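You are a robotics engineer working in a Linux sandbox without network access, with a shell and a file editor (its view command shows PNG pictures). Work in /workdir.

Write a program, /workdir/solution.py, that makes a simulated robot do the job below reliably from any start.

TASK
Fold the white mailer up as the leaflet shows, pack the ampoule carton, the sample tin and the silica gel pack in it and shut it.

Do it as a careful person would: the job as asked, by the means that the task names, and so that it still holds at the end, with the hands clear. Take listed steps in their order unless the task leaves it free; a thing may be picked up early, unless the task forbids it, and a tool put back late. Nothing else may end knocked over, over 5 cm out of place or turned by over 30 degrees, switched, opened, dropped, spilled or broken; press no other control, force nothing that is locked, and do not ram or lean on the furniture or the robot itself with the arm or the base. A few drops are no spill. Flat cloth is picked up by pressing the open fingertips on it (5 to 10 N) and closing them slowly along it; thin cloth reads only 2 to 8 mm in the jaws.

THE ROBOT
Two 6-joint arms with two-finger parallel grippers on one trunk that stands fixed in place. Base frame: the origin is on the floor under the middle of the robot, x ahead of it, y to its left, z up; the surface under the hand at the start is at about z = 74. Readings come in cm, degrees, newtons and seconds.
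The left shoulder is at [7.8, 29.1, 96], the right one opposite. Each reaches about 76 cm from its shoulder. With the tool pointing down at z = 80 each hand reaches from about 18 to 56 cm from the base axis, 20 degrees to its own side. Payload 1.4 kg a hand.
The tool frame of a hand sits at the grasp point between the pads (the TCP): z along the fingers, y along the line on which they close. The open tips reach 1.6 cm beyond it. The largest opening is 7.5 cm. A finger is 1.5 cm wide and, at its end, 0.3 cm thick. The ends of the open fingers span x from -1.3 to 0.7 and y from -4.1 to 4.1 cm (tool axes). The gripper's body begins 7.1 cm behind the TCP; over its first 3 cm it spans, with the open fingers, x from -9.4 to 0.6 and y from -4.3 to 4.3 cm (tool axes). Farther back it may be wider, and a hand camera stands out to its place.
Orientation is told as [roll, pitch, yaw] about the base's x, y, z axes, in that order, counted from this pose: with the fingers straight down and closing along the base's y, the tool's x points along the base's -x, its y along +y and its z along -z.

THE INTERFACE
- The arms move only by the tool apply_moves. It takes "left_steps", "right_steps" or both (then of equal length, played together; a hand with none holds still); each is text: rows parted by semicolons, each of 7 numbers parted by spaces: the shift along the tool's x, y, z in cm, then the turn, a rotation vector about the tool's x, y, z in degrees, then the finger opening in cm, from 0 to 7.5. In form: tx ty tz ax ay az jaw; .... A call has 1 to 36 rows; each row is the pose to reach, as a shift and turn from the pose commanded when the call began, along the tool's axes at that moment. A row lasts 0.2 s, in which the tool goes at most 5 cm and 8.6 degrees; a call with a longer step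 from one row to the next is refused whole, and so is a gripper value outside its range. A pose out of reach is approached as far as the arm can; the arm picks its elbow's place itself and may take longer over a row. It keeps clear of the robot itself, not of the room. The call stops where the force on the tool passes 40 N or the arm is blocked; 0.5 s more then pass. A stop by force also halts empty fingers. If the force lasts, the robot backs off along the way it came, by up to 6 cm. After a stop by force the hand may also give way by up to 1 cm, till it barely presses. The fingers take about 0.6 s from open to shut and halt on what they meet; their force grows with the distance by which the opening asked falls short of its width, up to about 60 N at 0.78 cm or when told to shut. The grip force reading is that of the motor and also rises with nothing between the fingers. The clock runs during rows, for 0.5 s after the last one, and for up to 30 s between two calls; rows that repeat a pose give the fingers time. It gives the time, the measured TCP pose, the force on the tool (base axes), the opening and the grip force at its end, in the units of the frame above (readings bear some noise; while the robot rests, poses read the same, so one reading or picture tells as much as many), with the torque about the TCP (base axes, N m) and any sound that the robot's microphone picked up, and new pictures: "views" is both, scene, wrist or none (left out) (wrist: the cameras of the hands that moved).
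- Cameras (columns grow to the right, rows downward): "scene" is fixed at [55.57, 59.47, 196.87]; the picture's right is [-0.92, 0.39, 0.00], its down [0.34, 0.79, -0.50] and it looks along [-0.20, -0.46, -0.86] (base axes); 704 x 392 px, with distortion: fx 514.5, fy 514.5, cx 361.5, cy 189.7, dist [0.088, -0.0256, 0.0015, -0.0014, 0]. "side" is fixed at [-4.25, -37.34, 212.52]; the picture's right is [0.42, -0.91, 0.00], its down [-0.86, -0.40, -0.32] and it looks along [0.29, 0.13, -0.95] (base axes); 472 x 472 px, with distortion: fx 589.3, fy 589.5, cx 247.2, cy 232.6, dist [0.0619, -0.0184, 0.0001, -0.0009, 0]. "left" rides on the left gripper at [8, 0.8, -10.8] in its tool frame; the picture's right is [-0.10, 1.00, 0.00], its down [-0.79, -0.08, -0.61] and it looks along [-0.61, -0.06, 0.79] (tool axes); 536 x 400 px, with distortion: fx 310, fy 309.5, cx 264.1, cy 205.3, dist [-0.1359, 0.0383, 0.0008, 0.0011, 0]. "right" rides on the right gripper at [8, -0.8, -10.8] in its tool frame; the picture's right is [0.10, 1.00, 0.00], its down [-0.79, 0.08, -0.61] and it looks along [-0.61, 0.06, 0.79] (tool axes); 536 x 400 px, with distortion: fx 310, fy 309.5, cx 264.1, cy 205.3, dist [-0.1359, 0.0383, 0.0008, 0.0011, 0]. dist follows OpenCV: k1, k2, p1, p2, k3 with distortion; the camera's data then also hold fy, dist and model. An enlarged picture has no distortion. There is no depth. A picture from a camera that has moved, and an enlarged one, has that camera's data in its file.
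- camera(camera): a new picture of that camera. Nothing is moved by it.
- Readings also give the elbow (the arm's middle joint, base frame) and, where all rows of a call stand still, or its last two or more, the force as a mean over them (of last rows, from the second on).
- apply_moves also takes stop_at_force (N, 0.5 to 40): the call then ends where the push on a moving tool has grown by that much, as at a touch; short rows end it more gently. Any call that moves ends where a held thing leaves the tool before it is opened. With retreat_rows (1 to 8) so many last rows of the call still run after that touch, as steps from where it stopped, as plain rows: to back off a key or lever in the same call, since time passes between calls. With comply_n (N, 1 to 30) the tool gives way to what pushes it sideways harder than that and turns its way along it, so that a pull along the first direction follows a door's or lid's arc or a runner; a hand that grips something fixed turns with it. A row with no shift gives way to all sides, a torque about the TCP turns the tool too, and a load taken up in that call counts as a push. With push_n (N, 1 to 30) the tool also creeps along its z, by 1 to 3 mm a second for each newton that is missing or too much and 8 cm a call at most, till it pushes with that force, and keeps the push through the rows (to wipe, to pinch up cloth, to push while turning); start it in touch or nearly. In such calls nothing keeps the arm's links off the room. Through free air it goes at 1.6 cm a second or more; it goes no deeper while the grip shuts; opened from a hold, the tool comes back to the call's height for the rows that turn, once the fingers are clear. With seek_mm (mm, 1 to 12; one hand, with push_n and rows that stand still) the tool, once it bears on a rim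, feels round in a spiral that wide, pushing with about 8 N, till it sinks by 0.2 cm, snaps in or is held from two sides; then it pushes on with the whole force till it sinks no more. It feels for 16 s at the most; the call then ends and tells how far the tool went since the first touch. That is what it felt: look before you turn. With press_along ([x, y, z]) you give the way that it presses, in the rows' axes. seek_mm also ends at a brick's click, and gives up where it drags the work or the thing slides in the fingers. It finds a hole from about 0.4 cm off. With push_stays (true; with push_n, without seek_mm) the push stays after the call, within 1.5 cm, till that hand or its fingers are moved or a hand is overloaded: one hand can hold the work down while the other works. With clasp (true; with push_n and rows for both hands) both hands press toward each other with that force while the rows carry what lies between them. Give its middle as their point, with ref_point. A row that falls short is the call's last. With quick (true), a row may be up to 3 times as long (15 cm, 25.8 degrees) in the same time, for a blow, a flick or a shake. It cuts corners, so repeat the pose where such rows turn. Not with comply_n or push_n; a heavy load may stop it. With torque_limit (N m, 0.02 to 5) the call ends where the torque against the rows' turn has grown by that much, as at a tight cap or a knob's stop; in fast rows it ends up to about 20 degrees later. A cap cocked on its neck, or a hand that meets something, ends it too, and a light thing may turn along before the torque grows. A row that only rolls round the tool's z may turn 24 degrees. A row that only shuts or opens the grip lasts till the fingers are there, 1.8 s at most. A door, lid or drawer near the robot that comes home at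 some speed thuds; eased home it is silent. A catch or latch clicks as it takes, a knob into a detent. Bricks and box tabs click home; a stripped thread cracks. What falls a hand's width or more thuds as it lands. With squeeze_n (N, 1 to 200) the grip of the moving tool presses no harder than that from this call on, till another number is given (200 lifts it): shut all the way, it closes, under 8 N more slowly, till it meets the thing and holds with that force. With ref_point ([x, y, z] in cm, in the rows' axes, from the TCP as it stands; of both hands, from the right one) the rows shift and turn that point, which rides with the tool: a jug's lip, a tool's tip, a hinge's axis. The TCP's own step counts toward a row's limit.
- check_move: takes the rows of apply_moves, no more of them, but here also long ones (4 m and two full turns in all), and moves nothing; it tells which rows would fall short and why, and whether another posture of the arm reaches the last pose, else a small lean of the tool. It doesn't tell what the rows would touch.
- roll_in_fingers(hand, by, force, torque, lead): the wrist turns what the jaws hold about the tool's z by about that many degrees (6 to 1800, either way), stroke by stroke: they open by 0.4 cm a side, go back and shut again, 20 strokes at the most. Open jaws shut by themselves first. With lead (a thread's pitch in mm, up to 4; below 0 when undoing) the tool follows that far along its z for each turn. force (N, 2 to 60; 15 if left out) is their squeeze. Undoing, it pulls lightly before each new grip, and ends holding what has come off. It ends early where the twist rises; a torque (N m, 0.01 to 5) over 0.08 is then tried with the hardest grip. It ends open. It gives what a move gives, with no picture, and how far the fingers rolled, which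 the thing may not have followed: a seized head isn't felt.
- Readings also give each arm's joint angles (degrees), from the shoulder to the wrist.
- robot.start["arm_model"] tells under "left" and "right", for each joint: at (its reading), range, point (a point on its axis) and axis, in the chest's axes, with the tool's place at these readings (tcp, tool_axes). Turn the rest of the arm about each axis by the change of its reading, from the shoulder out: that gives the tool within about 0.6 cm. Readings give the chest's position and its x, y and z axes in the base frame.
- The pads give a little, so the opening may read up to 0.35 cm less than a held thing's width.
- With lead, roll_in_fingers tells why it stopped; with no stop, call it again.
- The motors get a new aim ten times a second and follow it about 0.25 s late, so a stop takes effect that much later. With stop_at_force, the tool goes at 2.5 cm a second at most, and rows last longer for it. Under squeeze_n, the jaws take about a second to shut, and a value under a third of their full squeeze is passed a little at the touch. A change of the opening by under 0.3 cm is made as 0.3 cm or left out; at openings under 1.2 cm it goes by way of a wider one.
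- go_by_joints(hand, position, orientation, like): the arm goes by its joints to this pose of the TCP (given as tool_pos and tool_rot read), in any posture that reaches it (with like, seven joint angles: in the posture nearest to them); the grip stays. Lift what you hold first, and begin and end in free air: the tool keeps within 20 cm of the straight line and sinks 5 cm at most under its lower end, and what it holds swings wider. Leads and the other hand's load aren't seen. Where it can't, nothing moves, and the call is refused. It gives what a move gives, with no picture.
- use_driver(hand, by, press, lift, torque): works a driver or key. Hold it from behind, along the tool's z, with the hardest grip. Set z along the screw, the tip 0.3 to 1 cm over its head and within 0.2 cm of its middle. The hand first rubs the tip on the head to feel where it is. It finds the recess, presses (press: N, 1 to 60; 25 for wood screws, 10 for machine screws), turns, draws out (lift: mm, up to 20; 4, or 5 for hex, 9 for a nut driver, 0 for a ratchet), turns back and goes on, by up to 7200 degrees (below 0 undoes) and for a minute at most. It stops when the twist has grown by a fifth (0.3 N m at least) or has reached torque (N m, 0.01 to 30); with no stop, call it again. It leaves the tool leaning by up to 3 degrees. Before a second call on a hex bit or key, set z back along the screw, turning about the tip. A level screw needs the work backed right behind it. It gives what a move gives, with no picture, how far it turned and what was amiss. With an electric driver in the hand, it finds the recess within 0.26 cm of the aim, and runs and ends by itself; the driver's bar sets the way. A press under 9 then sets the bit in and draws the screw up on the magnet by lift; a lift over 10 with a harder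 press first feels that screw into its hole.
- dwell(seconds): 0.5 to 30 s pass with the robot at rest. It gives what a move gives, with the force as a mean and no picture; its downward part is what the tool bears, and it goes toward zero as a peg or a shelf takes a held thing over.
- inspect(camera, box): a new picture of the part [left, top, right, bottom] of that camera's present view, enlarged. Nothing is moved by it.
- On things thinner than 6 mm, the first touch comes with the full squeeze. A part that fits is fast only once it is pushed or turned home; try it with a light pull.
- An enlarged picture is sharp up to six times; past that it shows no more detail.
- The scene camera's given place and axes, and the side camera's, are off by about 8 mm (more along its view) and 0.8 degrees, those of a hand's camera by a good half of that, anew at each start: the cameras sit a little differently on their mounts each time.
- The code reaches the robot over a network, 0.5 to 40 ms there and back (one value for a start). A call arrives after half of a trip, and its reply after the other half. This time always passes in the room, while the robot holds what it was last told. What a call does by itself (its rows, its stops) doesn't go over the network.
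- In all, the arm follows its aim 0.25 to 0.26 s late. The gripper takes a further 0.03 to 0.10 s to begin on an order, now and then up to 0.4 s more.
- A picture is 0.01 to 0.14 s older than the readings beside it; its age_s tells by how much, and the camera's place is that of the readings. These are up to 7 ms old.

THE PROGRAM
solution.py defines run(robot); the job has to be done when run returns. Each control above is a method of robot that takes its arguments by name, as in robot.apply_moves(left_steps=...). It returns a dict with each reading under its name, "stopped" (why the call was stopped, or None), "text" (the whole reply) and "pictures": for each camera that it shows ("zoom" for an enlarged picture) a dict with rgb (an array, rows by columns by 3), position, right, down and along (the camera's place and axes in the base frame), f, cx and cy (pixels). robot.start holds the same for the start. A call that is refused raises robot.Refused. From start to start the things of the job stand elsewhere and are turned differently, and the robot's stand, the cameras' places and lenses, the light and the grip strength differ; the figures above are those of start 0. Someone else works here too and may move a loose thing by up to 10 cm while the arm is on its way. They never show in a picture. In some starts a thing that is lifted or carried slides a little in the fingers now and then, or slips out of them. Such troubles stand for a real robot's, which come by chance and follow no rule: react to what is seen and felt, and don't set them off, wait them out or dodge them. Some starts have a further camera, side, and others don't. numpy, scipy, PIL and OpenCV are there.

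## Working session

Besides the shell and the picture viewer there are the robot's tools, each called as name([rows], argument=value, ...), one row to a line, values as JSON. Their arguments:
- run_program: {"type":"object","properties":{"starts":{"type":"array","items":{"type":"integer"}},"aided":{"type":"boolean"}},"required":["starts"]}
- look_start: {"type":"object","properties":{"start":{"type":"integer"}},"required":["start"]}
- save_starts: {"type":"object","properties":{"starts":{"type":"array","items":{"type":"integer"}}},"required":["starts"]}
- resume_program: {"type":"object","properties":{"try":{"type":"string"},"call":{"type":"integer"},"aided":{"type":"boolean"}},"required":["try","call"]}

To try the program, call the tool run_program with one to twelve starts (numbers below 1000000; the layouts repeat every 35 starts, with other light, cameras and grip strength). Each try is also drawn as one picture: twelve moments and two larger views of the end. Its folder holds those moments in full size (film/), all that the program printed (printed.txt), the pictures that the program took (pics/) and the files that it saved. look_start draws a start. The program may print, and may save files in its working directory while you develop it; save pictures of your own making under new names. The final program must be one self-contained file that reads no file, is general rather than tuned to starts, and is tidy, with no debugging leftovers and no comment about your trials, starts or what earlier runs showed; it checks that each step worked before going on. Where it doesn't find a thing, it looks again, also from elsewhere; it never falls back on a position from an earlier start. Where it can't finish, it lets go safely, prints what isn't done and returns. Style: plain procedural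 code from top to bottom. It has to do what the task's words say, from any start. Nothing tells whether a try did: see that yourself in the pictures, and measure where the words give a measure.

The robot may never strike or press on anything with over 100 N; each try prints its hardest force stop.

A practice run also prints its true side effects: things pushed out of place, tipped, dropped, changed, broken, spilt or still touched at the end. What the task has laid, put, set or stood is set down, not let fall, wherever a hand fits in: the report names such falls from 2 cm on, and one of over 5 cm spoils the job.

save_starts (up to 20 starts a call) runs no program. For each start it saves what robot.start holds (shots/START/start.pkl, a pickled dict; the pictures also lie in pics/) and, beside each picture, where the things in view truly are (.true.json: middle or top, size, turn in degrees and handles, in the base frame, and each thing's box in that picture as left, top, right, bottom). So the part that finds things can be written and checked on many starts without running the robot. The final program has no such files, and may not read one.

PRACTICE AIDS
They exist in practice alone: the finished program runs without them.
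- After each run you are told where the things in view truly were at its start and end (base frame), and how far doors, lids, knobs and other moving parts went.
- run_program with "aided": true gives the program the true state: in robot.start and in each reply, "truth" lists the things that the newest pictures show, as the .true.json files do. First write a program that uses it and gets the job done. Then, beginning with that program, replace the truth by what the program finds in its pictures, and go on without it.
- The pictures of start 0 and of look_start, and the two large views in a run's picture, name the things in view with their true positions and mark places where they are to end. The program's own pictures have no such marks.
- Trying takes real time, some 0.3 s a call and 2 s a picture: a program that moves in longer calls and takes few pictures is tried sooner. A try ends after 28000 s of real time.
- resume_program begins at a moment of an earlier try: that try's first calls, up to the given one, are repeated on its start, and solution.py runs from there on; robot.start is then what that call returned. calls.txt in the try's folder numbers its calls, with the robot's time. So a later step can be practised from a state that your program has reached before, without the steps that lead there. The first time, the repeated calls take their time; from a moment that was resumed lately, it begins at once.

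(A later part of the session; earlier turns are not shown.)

run_program(starts=[112,120,123,124,125,126,127,128], aided=true)

```text
start 112: the program ran to its end; ended at 806 s after 567 calls; force stops 0; side effects: none; picture: runs/116_start112/film.png
truly, at the start (base frame, cm): white mailer middle [30.2, 10.3, 74.1], turned -104.0 degrees; ampoule carton middle [54.9, 26.9, 74.8], turned 107.0 degrees; white mailer inside top [30.6, 10.2, 74.3], turned -104.0 degrees; sample tin middle [40.1, 41.4, 74.8], turned 130.0 degrees; silica gel pack middle [33.8, -24.9, 74.8], turned 64.0 degrees; white mailer right outer wall middle [27.1, -1.9, 74.1], turned to -0.0 degrees (shut 90.0, open 0.0); white mailer right wall top middle [26.2, -5.4, 74.1], turned to 0.0 degrees (shut 90.0, open 0.0); white mailer right front ear middle [18.6, 1.3, 74.1], turned to -0.0 degrees (shut 90.0, open 0.0); white mailer right inner wall middle [25.3, -8.8, 74.1], turned to 0.0 degrees (shut 90.0, open 0.0); white mailer right back ear middle [36.1, -3.2, 74.1], turned to 0.0 degrees (shut 90.0, open 0.0); white mailer front wall middle [21.4, 12.6, 74.1], turned to 0.0 degrees (shut 90.0, open 0.0); white mailer back wall middle [39.1, 8.0, 74.1], turned to -0.0 degrees (shut 90.0, open 0.0); white mailer left outer wall middle [33.4, 22.5, 74.1], turned to -0.0 degrees (shut 90.0, open 0.0); white mailer left wall top middle [34.3, 26.0, 74.1], turned to 0.0 degrees (shut 90.0, open 0.0); white mailer right lid wing middle [45.2, -4.5, 74.1], turned to 0.0 degrees (shut 90.0, open 0.0); white mailer left inner wall middle [35.2, 29.4, 74.1], turned to 0.0 degrees (shut 90.0, open 0.0)
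truly, at the end (base frame, cm): white mailer middle [34.3, 2.7, 74.1], turned -87.0 degrees; ampoule carton middle [34.5, 1.7, 75.1], turned -177.0 degrees; white mailer inside top [34.7, 2.7, 74.3], turned -87.0 degrees; sample tin middle [34.2, 6.4, 75.1], turned 23.0 degrees; silica gel pack middle [34.7, -2.8, 75.1], turned -178.0 degrees; white mailer left wall top middle [33.8, 11.7, 80.7], turned to 82.8 degrees (shut 90.0, open 0.0); white mailer right wall top middle [34.9, -6.3, 80.7], turned to 81.1 degrees (shut 90.0, open 0.0); white mailer left outer wall middle [33.8, 12.0, 77.4], turned to 89.6 degrees (shut 90.0, open 0.0); white mailer left front ear middle [30.5, 11.5, 77.3], turned to 89.5 degrees (shut 90.0, open 0.0); white mailer left inner wall middle [33.8, 11.3, 77.5], turned to 96.5 degrees (shut 90.0, open 0.0); white mailer left lid wing middle [33.9, 10.3, 78.1], turned to 103.2 degrees (shut 90.0, open 0.0); white mailer right outer wall middle [34.9, -6.6, 77.4], turned to 89.6 degrees (shut 90.0, open 0.0); white mailer right lid wing middle [34.9, -5.5, 78.0], turned to 91.0 degrees (shut 90.0, open 0.0); white mailer right inner wall middle [34.8, -5.9, 77.6], turned to 98.2 degrees (shut 90.0, open 0.0); white mailer left back ear middle [37.0, 11.9, 77.2], turned to 89.5 degrees (shut 90.0, open 0.0); white mailer right back ear middle [38.1, -6.1, 77.2], turned to 89.5 degrees (shut 90.0, open 0.0)
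truly, parts that move: white mailer right outer wall turns from 90 (shut) to 0 (open) degrees: -0 at the start, -0 to 90.4 on the way, 89.6 at the end; white mailer right wall top turns from 90 (shut) to 0 (open) degrees: 0 at the start, -0.2 to 98.2 on the way, 81.1 at the end; white mailer right front ear turns from 90 (shut) to 0 (open) degrees: -0 at the start, -76 to 153.4 on the way, 89.5 at the end; white mailer right inner wall turns from 90 (shut) to 0 (open) degrees: 0 at the start, 0 to 109.5 on the way, 98.2 at the end; white mailer right back ear turns from 90 (shut) to 0 (open) degrees: 0 at the start, -78.6 to 147.5 on the way, 89.5 at the end; white mailer front wall turns from 90 (shut) to 0 (open) degrees: 0 at the start, 0 to 160.7 on the way, 89.2 at the end; white mailer back wall turns from 90 (shut) to 0 (open) degrees: -0 at the start, -0.5 to 161.5 on the way, 91.1 at the end; white mailer left outer wall turns from 90 (shut) to 0 (open) degrees: -0 at the start, -0 to 90.4 on the way, 89.6 at the end
DONE locked 10 t 805.4

start 120: the program ran to its end; ended at 854 s after 580 calls; force stops 0; side effects: none; picture: runs/116_start120/film.png
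truly, at the start (base frame, cm): white mailer middle [39.4, -7.2, 74.1], turned -108.0 degrees; ampoule carton middle [36.9, 23.5, 74.8], turned -46.0 degrees; white mailer inside top [39.7, -7.3, 74.3], turned -108.0 degrees; sample tin middle [48.9, 21.9, 74.8], turned 163.0 degrees; silica gel pack middle [41.5, -35.3, 74.8], turned 13.0 degrees; white mailer right outer wall middle [35.5, -19.2, 74.1], turned to -0.0 degrees (shut 90.0, open 0.0); white mailer right wall top middle [34.4, -22.6, 74.1], turned to 0.0 degrees (shut 90.0, open 0.0); white mailer right front ear middle [27.2, -15.5, 74.1], turned to -0.0 degrees (shut 90.0, open 0.0); white mailer right inner wall middle [33.4, -26.0, 74.1], turned to 0.0 degrees (shut 90.0, open 0.0); white mailer right back ear middle [44.4, -21.0, 74.1], turned to 0.0 degrees (shut 90.0, open 0.0); white mailer left front ear middle [34.3, 6.6, 74.1], turned to -0.0 degrees (shut 90.0, open 0.0); white mailer left inner wall middle [45.3, 11.6, 74.1], turned to 0.0 degrees (shut 90.0, open 0.0); white mailer left wall top middle [44.3, 8.2, 74.1], turned to 0.0 degrees (shut 90.0, open 0.0); white mailer left outer wall middle [43.2, 4.8, 74.1], turned to -0.0 degrees (shut 90.0, open 0.0); white mailer front wall middle [30.7, -4.4, 74.1], turned to 0.0 degrees (shut 90.0, open 0.0); white mailer back wall middle [48.1, -10.0, 74.1], turned to -0.0 degrees (shut 90.0, open 0.0)
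truly, at the end (base frame, cm): white mailer middle [35.7, 0.5, 74.1], turned -85.0 degrees; ampoule carton middle [36.0, -0.4, 75.1], turned 7.0 degrees; white mailer inside top [36.1, 0.6, 74.3], turned -85.0 degrees; sample tin middle [35.4, 4.4, 75.1], turned 99.0 degrees; silica gel pack middle [36.2, -4.7, 75.1], turned -176.0 degrees; white mailer left wall top middle [34.9, 9.5, 80.7], turned to 81.3 degrees (shut 90.0, open 0.0); white mailer right wall top middle [36.5, -8.5, 80.7], turned to 81.2 degrees (shut 90.0, open 0.0); white mailer left outer wall middle [34.8, 9.8, 77.4], turned to 89.6 degrees (shut 90.0, open 0.0); white mailer left inner wall middle [34.9, 9.1, 77.6], turned to 98.0 degrees (shut 90.0, open 0.0); white mailer left front ear middle [31.6, 9.2, 77.3], turned to 89.5 degrees (shut 90.0, open 0.0); white mailer right front ear middle [33.2, -8.7, 77.3], turned to 89.5 degrees (shut 90.0, open 0.0); white mailer left lid wing middle [35.1, 8.2, 78.1], turned to 103.1 degrees (shut 90.0, open 0.0); white mailer right outer wall middle [36.5, -8.8, 77.4], turned to 89.6 degrees (shut 90.0, open 0.0); white mailer left back ear middle [38.1, 9.8, 77.2], turned to 89.5 degrees (shut 90.0, open 0.0); white mailer right lid wing middle [36.5, -7.6, 78.0], turned to 91.1 degrees (shut 90.0, open 0.0); white mailer right inner wall middle [36.5, -8.1, 77.6], turned to 98.1 degrees (shut 90.0, open 0.0)
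truly, parts that move: white mailer right outer wall turns from 90 (shut) to 0 (open) degrees: -0 at the start, -0 to 90.6 on the way, 89.6 at the end; white mailer right wall top turns from 90 (shut) to 0 (open) degrees: 0 at the start, 0 to 98.9 on the way, 81.2 at the end; white mailer right front ear turns from 90 (shut) to 0 (open) degrees: -0 at the start, -76.9 to 155.6 on the way, 89.5 at the end; white mailer right inner wall turns from 90 (shut) to 0 (open) degrees: 0 at the start, 0 to 107.8 on the way, 98.1 at the end; white mailer right back ear turns from 90 (shut) to 0 (open) degrees: 0 at the start, -78.9 to 149.8 on the way, 89.5 at the end; white mailer left front ear turns from 90 (shut) to 0 (open) degrees: -0 at the start, -76.9 to 151.2 on the way, 89.5 at the end; white mailer left inner wall turns from 90 (shut) to 0 (open) degrees: 0 at the start, -0.2 to 108.3 on the way, 98 at the end; white mailer left wall top turns from 90 (shut) to 0 (open) degrees: 0 at the start, 0 to 99 on the way, 81.3 at the end
DONE locked 10 t 852.3

start 123: the program ran to its end; ended at 814 s after 563 calls; force stops 0; side effects: none; picture: runs/116_start123/film.png
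truly, at the start (base frame, cm): white mailer middle [44.6, 10.8, 74.1], turned -44.0 degrees; ampoule carton middle [34.4, 35.0, 74.8], turned 19.0 degrees; white mailer inside top [44.9, 11.0, 74.3], turned -44.0 degrees; sample tin middle [24.2, 39.6, 74.8], turned -129.0 degrees; silica gel pack middle [38.6, -30.9, 74.8], turned 120.0 degrees; white mailer front wall middle [38.3, 4.2, 74.1], turned to 0.0 degrees (shut 90.0, open 0.0); white mailer left front ear middle [30.0, 12.4, 74.1], turned to -0.0 degrees (shut 90.0, open 0.0); white mailer left inner wall middle [30.5, 24.5, 74.1], turned to 0.0 degrees (shut 90.0, open 0.0); white mailer right front ear middle [46.7, -3.8, 74.1], turned to -0.0 degrees (shut 90.0, open 0.0); white mailer left wall top middle [33.0, 22.0, 74.1], turned to 0.0 degrees (shut 90.0, open 0.0); white mailer left outer wall middle [35.6, 19.5, 74.1], turned to -0.0 degrees (shut 90.0, open 0.0); white mailer left back ear middle [42.6, 25.3, 74.1], turned to 0.0 degrees (shut 90.0, open 0.0); white mailer right outer wall middle [53.7, 2.0, 74.1], turned to -0.0 degrees (shut 90.0, open 0.0); white mailer left lid wing middle [49.7, 31.2, 74.1], turned to 0.0 degrees (shut 90.0, open 0.0); white mailer right wall top middle [56.3, -0.5, 74.1], turned to 0.0 degrees (shut 90.0, open 0.0); white mailer back wall middle [51.0, 17.3, 74.1], turned to -0.0 degrees (shut 90.0, open 0.0)
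truly, at the end (base frame, cm): white mailer middle [34.5, 2.7, 74.1], turned -87.0 degrees; ampoule carton middle [34.7, 1.7, 75.1], turned 4.0 degrees; sample tin middle [34.4, 6.5, 75.1], turned 123.0 degrees; silica gel pack middle [34.9, -2.4, 75.1], turned -178.0 degrees; white mailer left wall top middle [34.0, 11.7, 80.7], turned to 82.5 degrees (shut 90.0, open 0.0); white mailer right wall top middle [35.0, -6.3, 80.7], turned to 81.5 degrees (shut 90.0, open 0.0); white mailer left outer wall middle [33.9, 12.1, 77.4], turned to 89.6 degrees (shut 90.0, open 0.0); white mailer left front ear middle [30.7, 11.5, 77.3], turned to 89.5 degrees (shut 90.0, open 0.0); white mailer left inner wall middle [34.0, 11.4, 77.5], turned to 96.8 degrees (shut 90.0, open 0.0); white mailer right outer wall middle [35.0, -6.6, 77.4], turned to 89.6 degrees (shut 90.0, open 0.0); white mailer left lid wing middle [34.1, 10.4, 78.1], turned to 103.2 degrees (shut 90.0, open 0.0); white mailer right lid wing middle [35.0, -5.3, 78.0], turned to 92.2 degrees (shut 90.0, open 0.0); white mailer right inner wall middle [35.0, -5.9, 77.6], turned to 97.8 degrees (shut 90.0, open 0.0); white mailer left back ear middle [37.2, 11.9, 77.2], turned to 89.5 degrees (shut 90.0, open 0.0); white mailer right back ear middle [38.2, -6.1, 77.2], turned to 89.5 degrees (shut 90.0, open 0.0); white mailer lid middle [34.5, 2.7, 80.4], turned to 91.2 degrees (shut 90.0, open 0.0)
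truly, parts that move: white mailer front wall turns from 90 (shut) to 0 (open) degrees: 0 at the start, 0 to 160.7 on the way, 89.3 at the end; white mailer left front ear turns from 90 (shut) to 0 (open) degrees: -0 at the start, -75.9 to 151 on the way, 89.5 at the end; white mailer left inner wall turns from 90 (shut) to 0 (open) degrees: 0 at the start, -0.1 to 104.8 on the way, 96.8 at the end; white mailer right front ear turns from 90 (shut) to 0 (open) degrees: -0 at the start, -75.9 to 155.7 on the way, 89.5 at the end; white mailer left wall top turns from 90 (shut) to 0 (open) degrees: 0 at the start, -0.1 to 99.2 on the way, 82.5 at the end; white mailer left outer wall turns from 90 (shut) to 0 (open) degrees: -0 at the start, -0.1 to 90.4 on the way, 89.6 at the end; white mailer left back ear turns from 90 (shut) to 0 (open) degrees: 0 at the start, -78.2 to 151.9 on the way, 89.5 at the end; white mailer right outer wall turns from 90 (shut) to 0 (open) degrees: -0 at the start, -0 to 91.8 on the way, 89.6 at the end
DONE locked 10 t 812.2

start 124: the program ran to its end; ended at 804 s after 559 calls; force stops 0; side effects: none; picture: runs/116_start124/film.png
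truly, at the start (base frame, cm): white mailer middle [40.1, 6.0, 74.1], turned -89.0 degrees; ampoule carton middle [29.4, 35.9, 74.8], turned 7.0 degrees; white mailer inside top [40.5, 6.0, 74.3], turned -89.0 degrees; sample tin middle [58.5, 27.0, 74.8], turned -166.0 degrees; silica gel pack middle [37.7, -22.4, 74.8], turned 93.0 degrees; white mailer left front ear middle [30.9, 17.5, 74.1], turned to -0.0 degrees (shut 90.0, open 0.0); white mailer left inner wall middle [39.8, 25.7, 74.1], turned to 0.0 degrees (shut 90.0, open 0.0); white mailer left wall top middle [39.9, 22.2, 74.1], turned to 0.0 degrees (shut 90.0, open 0.0); white mailer left outer wall middle [39.9, 18.6, 74.1], turned to -0.0 degrees (shut 90.0, open 0.0); white mailer right front ear middle [31.3, -5.7, 74.1], turned to -0.0 degrees (shut 90.0, open 0.0); white mailer right outer wall middle [40.3, -6.6, 74.1], turned to -0.0 degrees (shut 90.0, open 0.0); white mailer front wall middle [31.0, 5.9, 74.1], turned to 0.0 degrees (shut 90.0, open 0.0); white mailer right wall top middle [40.4, -10.1, 74.1], turned to 0.0 degrees (shut 90.0, open 0.0); white mailer right inner wall middle [40.4, -13.7, 74.1], turned to 0.0 degrees (shut 90.0, open 0.0); white mailer left back ear middle [49.0, 17.8, 74.1], turned to 0.0 degrees (shut 90.0, open 0.0); white mailer right back ear middle [49.3, -5.4, 74.1], turned to 0.0 degrees (shut 90.0, open 0.0)
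truly, at the end (base frame, cm): white mailer middle [35.2, 0.7, 74.1], turned -89.0 degrees; ampoule carton middle [35.5, -0.2, 75.1], turned 1.0 degrees; sample tin middle [35.3, 4.9, 75.1], turned 105.0 degrees; silica gel pack middle [35.7, -4.6, 75.1], turned -178.0 degrees; white mailer left wall top middle [35.1, 9.7, 80.7], turned to 81.9 degrees (shut 90.0, open 0.0); white mailer right wall top middle [35.4, -8.3, 80.7], turned to 83.0 degrees (shut 90.0, open 0.0); white mailer left outer wall middle [35.1, 10.1, 77.4], turned to 89.6 degrees (shut 90.0, open 0.0); white mailer left front ear middle [31.8, 9.7, 77.3], turned to 89.5 degrees (shut 90.0, open 0.0); white mailer right front ear middle [32.1, -8.3, 77.3], turned to 89.5 degrees (shut 90.0, open 0.0); white mailer left inner wall middle [35.1, 9.4, 77.5], turned to 97.4 degrees (shut 90.0, open 0.0); white mailer right outer wall middle [35.4, -8.6, 77.4], turned to 89.6 degrees (shut 90.0, open 0.0); white mailer left lid wing middle [35.2, 8.4, 78.1], turned to 103.2 degrees (shut 90.0, open 0.0); white mailer right lid wing middle [35.4, -7.4, 78.0], turned to 92.1 degrees (shut 90.0, open 0.0); white mailer right inner wall middle [35.4, -7.9, 77.5], turned to 96.3 degrees (shut 90.0, open 0.0); white mailer left back ear middle [38.3, 9.8, 77.2], turned to 89.5 degrees (shut 90.0, open 0.0); white mailer lid middle [35.3, 0.7, 80.4], turned to 91.1 degrees (shut 90.0, open 0.0)
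truly, parts that move: white mailer left front ear turns from 90 (shut) to 0 (open) degrees: -0 at the start, -76.5 to 152.9 on the way, 89.5 at the end; white mailer left inner wall turns from 90 (shut) to 0 (open) degrees: 0 at the start, 0 to 108.4 on the way, 97.4 at the end; white mailer left wall top turns from 90 (shut) to 0 (open) degrees: 0 at the start, 0 to 98.4 on the way, 81.9 at the end; white mailer left outer wall turns from 90 (shut) to 0 (open) degrees: -0 at the start, -0 to 90.4 on the way, 89.6 at the end; white mailer right front ear turns from 90 (shut) to 0 (open) degrees: -0 at the start, -76.5 to 156 on the way, 89.5 at the end; white mailer right outer wall turns from 90 (shut) to 0 (open) degrees: -0 at the start, -0 to 91.6 on the way, 89.6 at the end; white mailer front wall turns from 90 (shut) to 0 (open) degrees: 0 at the start, 0 to 160.8 on the way, 89.2 at the end; white mailer right wall top turns from 90 (shut) to 0 (open) degrees: 0 at the start, -0.2 to 98.2 on the way, 83 at the end
DONE locked 10 t 803.3

start 125: the program ran to its end; ended at 938 s after 671 calls; force stops 0; side effects: none; picture: runs/116_start125/film.png
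truly, at the start (base frame, cm): white mailer middle [36.0, -1.7, 74.1], turned 149.0 degrees; ampoule carton middle [27.8, 20.6, 74.8], turned 22.0 degrees; white mailer inside top [35.8, -2.0, 74.3], turned 149.0 degrees; sample tin middle [45.9, 20.2, 74.8], turned -93.0 degrees; silica gel pack middle [35.0, -31.9, 74.8], turned 157.0 degrees; white mailer back wall middle [31.2, -9.5, 74.1], turned to -0.0 degrees (shut 90.0, open 0.0); white mailer lid middle [26.6, -17.2, 74.1], turned to -0.0 degrees (shut 90.0, open 0.0); white mailer left back ear middle [41.2, -15.4, 74.1], turned to 0.0 degrees (shut 90.0, open 0.0); white mailer left lid wing middle [35.6, -22.7, 74.1], turned to 0.0 degrees (shut 90.0, open 0.0); white mailer right front ear middle [30.8, 12.1, 74.1], turned to -0.0 degrees (shut 90.0, open 0.0); white mailer right back ear middle [21.4, -3.3, 74.1], turned to 0.0 degrees (shut 90.0, open 0.0); white mailer right lid wing middle [17.5, -11.7, 74.1], turned to 0.0 degrees (shut 90.0, open 0.0); white mailer tuck flap middle [22.1, -24.5, 74.1], turned to -0.0 degrees (shut 90.0, open 0.0); white mailer left outer wall middle [46.8, -8.3, 74.1], turned to -0.0 degrees (shut 90.0, open 0.0); white mailer right outer wall middle [25.3, 4.9, 74.1], turned to -0.0 degrees (shut 90.0, open 0.0); white mailer right wall top middle [22.2, 6.8, 74.1], turned to -0.0 degrees (shut 90.0, open 0.0)
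truly, at the end (base frame, cm): white mailer middle [36.3, -1.1, 74.1], turned -87.0 degrees; sample tin middle [36.4, 2.6, 75.1], turned -162.0 degrees; silica gel pack middle [36.7, -6.3, 75.1], turned -177.0 degrees; white mailer left wall top middle [35.9, 7.9, 80.7], turned to 82.0 degrees (shut 90.0, open 0.0); white mailer right wall top middle [36.8, -10.1, 80.7], turned to 81.4 degrees (shut 90.0, open 0.0); white mailer left outer wall middle [35.8, 8.2, 77.4], turned to 89.6 degrees (shut 90.0, open 0.0); white mailer left front ear middle [32.6, 7.7, 77.3], turned to 89.5 degrees (shut 90.0, open 0.0); white mailer left inner wall middle [35.9, 7.5, 77.5], turned to 97.3 degrees (shut 90.0, open 0.0); white mailer left lid wing middle [36.0, 6.6, 78.1], turned to 103.2 degrees (shut 90.0, open 0.0); white mailer right outer wall middle [36.8, -10.4, 77.4], turned to 89.6 degrees (shut 90.0, open 0.0); white mailer right lid wing middle [36.9, -9.2, 78.0], turned to 90.7 degrees (shut 90.0, open 0.0); white mailer right inner wall middle [36.8, -9.7, 77.6], turned to 97.9 degrees (shut 90.0, open 0.0); white mailer left back ear middle [39.1, 8.1, 77.2], turned to 89.5 degrees (shut 90.0, open 0.0); white mailer right back ear middle [40.0, -9.9, 77.2], turned to 89.5 degrees (shut 90.0, open 0.0); white mailer lid middle [36.4, -1.1, 80.4], turned to 91.2 degrees (shut 90.0, open 0.0); white mailer front wall middle [30.4, -1.4, 77.4], turned to 89.2 degrees (shut 90.0, open 0.0)
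truly, parts that move: white mailer back wall turns from 90 (shut) to 0 (open) degrees: -0 at the start, -0.4 to 161.8 on the way, 91.1 at the end; white mailer lid turns from 90 (shut) to 0 (open) degrees: -0 at the start, -73.3 to 91.2 on the way, 91.2 at the end; white mailer left back ear turns from 90 (shut) to 0 (open) degrees: 0 at the start, -77.6 to 153.1 on the way, 89.5 at the end; white mailer left lid wing turns from 90 (shut) to 0 (open) degrees: 0 at the start, 0 to 172 on the way, 103.2 at the end; white mailer right front ear turns from 90 (shut) to 0 (open) degrees: -0 at the start, -76.6 to 155.6 on the way, 89.5 at the end; white mailer right back ear turns from 90 (shut) to 0 (open) degrees: 0 at the start, -78.8 to 148.8 on the way, 89.5 at the end; white mailer right lid wing turns from 90 (shut) to 0 (open) degrees: 0 at the start, 0 to 172 on the way, 90.7 at the end; white mailer tuck flap turns from 90 (shut) to 0 (open) degrees: -0 at the start, -0.2 to 124 on the way, 88.4 at the end
DONE locked 10 t 937.2

start 126: the program ran to its end; ended at 890 s after 633 calls; force stops 0; side effects: none; picture: runs/116_start126/film.png
truly, at the start (base frame, cm): white mailer middle [46.1, 1.4, 74.1], turned 28.0 degrees; ampoule carton middle [38.2, 35.8, 74.8], turned -10.0 degrees; white mailer inside top [46.0, 1.8, 74.3], turned 28.0 degrees; sample tin middle [63.6, 22.6, 74.8], turned 141.0 degrees; silica gel pack middle [41.7, -36.0, 74.8], turned -7.0 degrees; white mailer left inner wall middle [28.7, -7.8, 74.1], turned to -0.0 degrees (shut 90.0, open 0.0); white mailer left wall top middle [31.8, -6.1, 74.1], turned to -0.0 degrees (shut 90.0, open 0.0); white mailer left outer wall middle [35.0, -4.5, 74.1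], turned to -0.0 degrees (shut 90.0, open 0.0); white mailer left front ear middle [40.1, -12.0, 74.1], turned to -0.0 degrees (shut 90.0, open 0.0); white mailer left back ear middle [31.7, 4.0, 74.1], turned to 0.0 degrees (shut 90.0, open 0.0); white mailer left lid wing middle [28.2, 12.6, 74.1], turned to 0.0 degrees (shut 90.0, open 0.0); white mailer lid middle [37.6, 17.5, 74.1], turned to -0.0 degrees (shut 90.0, open 0.0); white mailer tuck flap middle [33.6, 25.1, 74.1], turned to -0.0 degrees (shut 90.0, open 0.0); white mailer front wall middle [50.4, -6.6, 74.1], turned to 0.0 degrees (shut 90.0, open 0.0); white mailer back wall middle [41.9, 9.5, 74.1], turned to -0.0 degrees (shut 90.0, open 0.0); white mailer right lid wing middle [47.0, 22.5, 74.1], turned to 0.0 degrees (shut 90.0, open 0.0)
truly, at the end (base frame, cm): white mailer middle [37.7, 0.3, 74.1], turned -83.0 degrees; ampoule carton middle [38.0, -0.9, 75.1], turned 5.0 degrees; white mailer inside top [38.1, 0.3, 74.3], turned -83.0 degrees; sample tin middle [37.2, 3.7, 75.1], turned 57.0 degrees; silica gel pack middle [38.6, -4.8, 75.1], turned 3.0 degrees; white mailer left wall top middle [36.6, 9.2, 80.7], turned to 81.1 degrees (shut 90.0, open 0.0); white mailer right wall top middle [38.7, -8.7, 80.7], turned to 81.5 degrees (shut 90.0, open 0.0); white mailer left outer wall middle [36.6, 9.6, 77.4], turned to 89.6 degrees (shut 90.0, open 0.0); white mailer left inner wall middle [36.7, 8.9, 77.6], turned to 98.2 degrees (shut 90.0, open 0.0); white mailer left front ear middle [33.3, 8.8, 77.3], turned to 89.5 degrees (shut 90.0, open 0.0); white mailer left lid wing middle [36.9, 7.9, 78.1], turned to 103.1 degrees (shut 90.0, open 0.0); white mailer right front ear middle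 [35.5, -9.1, 77.3], turned to 89.5 degrees (shut 90.0, open 0.0); white mailer left back ear middle [39.8, 9.6, 77.2], turned to 89.5 degrees (shut 90.0, open 0.0); white mailer right outer wall middle [38.8, -9.0, 77.4], turned to 89.6 degrees (shut 90.0, open 0.0); white mailer right lid wing middle [38.7, -7.8, 78.0], turned to 90.8 degrees (shut 90.0, open 0.0); white mailer right inner wall middle [38.7, -8.3, 77.6], turned to 97.7 degrees (shut 90.0, open 0.0)
truly, parts that move: white mailer left inner wall turns from 90 (shut) to 0 (open) degrees: -0 at the start, -0.1 to 107.6 on the way, 98.2 at the end; white mailer left wall top turns from 90 (shut) to 0 (open) degrees: -0 at the start, -0 to 99 on the way, 81.1 at the end; white mailer left outer wall turns from 90 (shut) to 0 (open) degrees: -0 at the start, -0.2 to 90.4 on the way, 89.6 at the end; white mailer left front ear turns from 90 (shut) to 0 (open) degrees: -0 at the start, -76.7 to 154.2 on the way, 89.5 at the end; white mailer left back ear turns from 90 (shut) to 0 (open) degrees: 0 at the start, -77.6 to 153.7 on the way, 89.5 at the end; white mailer left lid wing turns from 90 (shut) to 0 (open) degrees: 0 at the start, 0 to 172 on the way, 103.1 at the end; white mailer lid turns from 90 (shut) to 0 (open) degrees: -0 at the start, -72.1 to 91.2 on the way, 91.1 at the end; white mailer tuck flap turns from 90 (shut) to 0 (open) degrees: -0 at the start, -1.1 to 123 on the way, 88.5 at the end
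DONE locked 10 t 888.7

start 127: the program ran to its end; ended at 832 s after 592 calls; force stops 0; side effects: none; picture: runs/116_start127/film.png
truly, at the start (base frame, cm): white mailer middle [41.7, -3.8, 74.1], turned -9.0 degrees; ampoule carton middle [28.4, 24.5, 74.8], turned -159.0 degrees; white mailer inside top [41.7, -3.4, 74.3], turned -9.0 degrees; sample tin middle [62.3, 19.4, 74.8], turned 90.0 degrees; silica gel pack middle [47.0, -31.9, 74.8], turned 42.0 degrees; white mailer left back ear middle [31.6, 6.9, 74.1], turned to 0.0 degrees (shut 90.0, open 0.0); white mailer left lid wing middle [34.0, 15.9, 74.1], turned to 0.0 degrees (shut 90.0, open 0.0); white mailer left front ear middle [28.8, -10.9, 74.1], turned to -0.0 degrees (shut 90.0, open 0.0); white mailer left outer wall middle [29.2, -1.8, 74.1], turned to -0.0 degrees (shut 90.0, open 0.0); white mailer left wall top middle [25.7, -1.2, 74.1], turned to -0.0 degrees (shut 90.0, open 0.0); white mailer front wall middle [40.3, -12.8, 74.1], turned to 0.0 degrees (shut 90.0, open 0.0); white mailer back wall middle [43.1, 5.3, 74.1], turned to -0.0 degrees (shut 90.0, open 0.0); white mailer lid middle [44.5, 14.2, 74.1], turned to -0.0 degrees (shut 90.0, open 0.0); white mailer left inner wall middle [22.2, -0.7, 74.1], turned to -0.0 degrees (shut 90.0, open 0.0); white mailer tuck flap middle [45.8, 22.7, 74.1], turned to -0.0 degrees (shut 90.0, open 0.0); white mailer right front ear middle [51.8, -14.5, 74.1], turned to -0.0 degrees (shut 90.0, open 0.0)
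truly, at the end (base frame, cm): white mailer middle [34.3, 0.3, 74.1], turned -88.0 degrees; ampoule carton middle [34.6, -0.8, 75.1], turned -177.0 degrees; white mailer inside top [34.7, 0.3, 74.3], turned -88.0 degrees; sample tin middle [34.2, 3.9, 75.1], turned 22.0 degrees; silica gel pack middle [34.6, -5.2, 75.1], turned -178.0 degrees; white mailer left wall top middle [34.0, 9.3, 80.7], turned to 82.0 degrees (shut 90.0, open 0.0); white mailer right wall top middle [34.7, -8.8, 80.7], turned to 81.4 degrees (shut 90.0, open 0.0); white mailer left outer wall middle [34.0, 9.6, 77.4], turned to 89.6 degrees (shut 90.0, open 0.0); white mailer left front ear middle [30.7, 9.1, 77.3], turned to 89.5 degrees (shut 90.0, open 0.0); white mailer left inner wall middle [34.0, 8.9, 77.5], turned to 97.3 degrees (shut 90.0, open 0.0); white mailer left lid wing middle [34.1, 7.9, 78.1], turned to 103.2 degrees (shut 90.0, open 0.0); white mailer right outer wall middle [34.7, -9.1, 77.4], turned to 89.6 degrees (shut 90.0, open 0.0); white mailer left back ear middle [37.2, 9.4, 77.2], turned to 89.5 degrees (shut 90.0, open 0.0); white mailer right lid wing middle [34.7, -7.9, 78.0], turned to 90.6 degrees (shut 90.0, open 0.0); white mailer right inner wall middle [34.7, -8.4, 77.6], turned to 97.9 degrees (shut 90.0, open 0.0); white mailer right back ear middle [37.9, -8.6, 77.2], turned to 89.5 degrees (shut 90.0, open 0.0)
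truly, parts that move: white mailer left back ear turns from 90 (shut) to 0 (open) degrees: 0 at the start, -75.5 to 153 on the way, 89.5 at the end; white mailer left lid wing turns from 90 (shut) to 0 (open) degrees: 0 at the start, 0 to 172 on the way, 103.2 at the end; white mailer left front ear turns from 90 (shut) to 0 (open) degrees: -0 at the start, -76.9 to 154 on the way, 89.5 at the end; white mailer left outer wall turns from 90 (shut) to 0 (open) degrees: -0 at the start, -0.1 to 90.4 on the way, 89.6 at the end; white mailer left wall top turns from 90 (shut) to 0 (open) degrees: -0 at the start, -0 to 99 on the way, 82 at the end; white mailer front wall turns from 90 (shut) to 0 (open) degrees: 0 at the start, 0 to 161 on the way, 89.2 at the end; white mailer back wall turns from 90 (shut) to 0 (open) degrees: -0 at the start, -0.5 to 160.6 on the way, 91.2 at the end; white mailer lid turns from 90 (shut) to 0 (open) degrees: -0 at the start, -70.9 to 91.1 on the way, 91.1 at the end
DONE locked 10 t 830.7

start 128: the program ran to its end; ended at 750 s after 528 calls; force stops 0; side effects: none; picture: runs/116_start128/film.png
truly, at the start (base frame, cm): white mailer middle [32.7, 8.3, 74.1], turned -109.0 degrees; ampoule carton middle [23.2, 37.1, 74.8], turned 159.0 degrees; white mailer inside top [33.0, 8.2, 74.3], turned -109.0 degrees; sample tin middle [49.4, 26.6, 74.8], turned -179.0 degrees; silica gel pack middle [28.9, -28.5, 74.8], turned -111.0 degrees; white mailer right outer wall middle [28.5, -3.6, 74.1], turned to -0.0 degrees (shut 90.0, open 0.0); white mailer right wall top middle [27.3, -7.0, 74.1], turned to 0.0 degrees (shut 90.0, open 0.0); white mailer left front ear middle [28.0, 22.3, 74.1],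 turned to -0.0 degrees (shut 90.0, open 0.0); white mailer left outer wall middle [36.9, 20.2, 74.1], turned to -0.0 degrees (shut 90.0, open 0.0); white mailer right inner wall middle [26.1, -10.3, 74.1], turned to 0.0 degrees (shut 90.0, open 0.0); white mailer left wall top middle [38.0, 23.6, 74.1], turned to 0.0 degrees (shut 90.0, open 0.0); white mailer right front ear middle [20.3, 0.3, 74.1], turned to -0.0 degrees (shut 90.0, open 0.0); white mailer left inner wall middle [39.2, 26.9, 74.1], turned to 0.0 degrees (shut 90.0, open 0.0); white mailer right back ear middle [37.3, -5.6, 74.1], turned to 0.0 degrees (shut 90.0, open 0.0); white mailer left back ear middle [45.0, 16.3, 74.1], turned to 0.0 degrees (shut 90.0, open 0.0); white mailer front wall middle [24.1, 11.3, 74.1], turned to 0.0 degrees (shut 90.0, open 0.0)
truly, at the end (base frame, cm): white mailer middle [27.8, 7.5, 74.1], turned -54.0 degrees; ampoule carton middle [28.4, 6.5, 75.1], turned -139.0 degrees; white mailer inside top [28.2, 7.7, 74.3], turned -54.0 degrees; sample tin middle [25.2, 10.0, 75.1], turned 113.0 degrees; white mailer left lid wing middle [26.4, 15.9, 86.6], turned to 103.2 degrees (shut 90.0, open 0.0); white mailer tuck flap middle [33.3, 11.5, 95.0], turned to 0.1 degrees (shut 90.0, open 0.0); white mailer lid middle [32.8, 11.1, 86.4], turned to -4.3 degrees (shut 90.0, open 0.0); white mailer left wall top middle [22.5, 14.7, 80.7], turned to 82.3 degrees (shut 90.0, open 0.0); white mailer left back ear middle [25.1, 16.6, 77.2], turned to 89.5 degrees (shut 90.0, open 0.0); white mailer back wall middle [32.6, 10.9, 77.4], turned to 90.6 degrees (shut 90.0, open 0.0); white mailer left inner wall middle [22.7, 14.4, 77.5], turned to 97.0 degrees (shut 90.0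, open 0.0); white mailer left outer wall middle [22.3, 15.0, 77.4], turned to 89.6 degrees (shut 90.0, open 0.0); white mailer right wall top middle [33.2, 0.2, 80.7], turned to 82.1 degrees (shut 90.0, open 0.0); white mailer right lid wing middle [38.9, 2.4, 86.5], turned to 7.1 degrees (shut 90.0, open 0.0); white mailer right outer wall middle [33.4, -0.1, 77.4], turned to 89.6 degrees (shut 90.0, open 0.0); white mailer left front ear middle [19.9, 12.8, 77.3], turned to 89.5 degrees (shut 90.0, open 0.0)
truly, parts that move: white mailer right outer wall turns from 90 (shut) to 0 (open) degrees: -0 at the start, -0 to 91.3 on the way, 89.6 at the end; white mailer right wall top turns from 90 (shut) to 0 (open) degrees: 0 at the start, 0 to 99 on the way, 82.1 at the end; white mailer left front ear turns from 90 (shut) to 0 (open) degrees: -0 at the start, -76.3 to 153.4 on the way, 89.5 at the end; white mailer left outer wall turns from 90 (shut) to 0 (open) degrees: -0 at the start, -0 to 90.4 on the way, 89.6 at the end; white mailer right inner wall turns from 90 (shut) to 0 (open) degrees: 0 at the start, 0 to 109.8 on the way, 97.2 at the end; white mailer left wall top turns from 90 (shut) to 0 (open) degrees: 0 at the start, 0 to 99.3 on the way, 82.3 at the end; white mailer right front ear turns from 90 (shut) to 0 (open) degrees: -0 at the start, -76.3 to 157.6 on the way, 89.5 at the end; white mailer left inner wall turns from 90 (shut) to 0 (open) degrees: 0 at the start, 0 to 109.3 on the way, 97 at the end
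shutting the lid: the right wing did not fold
52 shut t748 [ 35.    2.5 -92.9] 386/498 l-2 ERR [  7.2  -4.2 -39.4] WL173(true 103) FAILED
[('shut', 2175), ('take_stock', 701), ('survey', 2242), ('survey', 997)] the mailer is not where it was and cannot be made out
```

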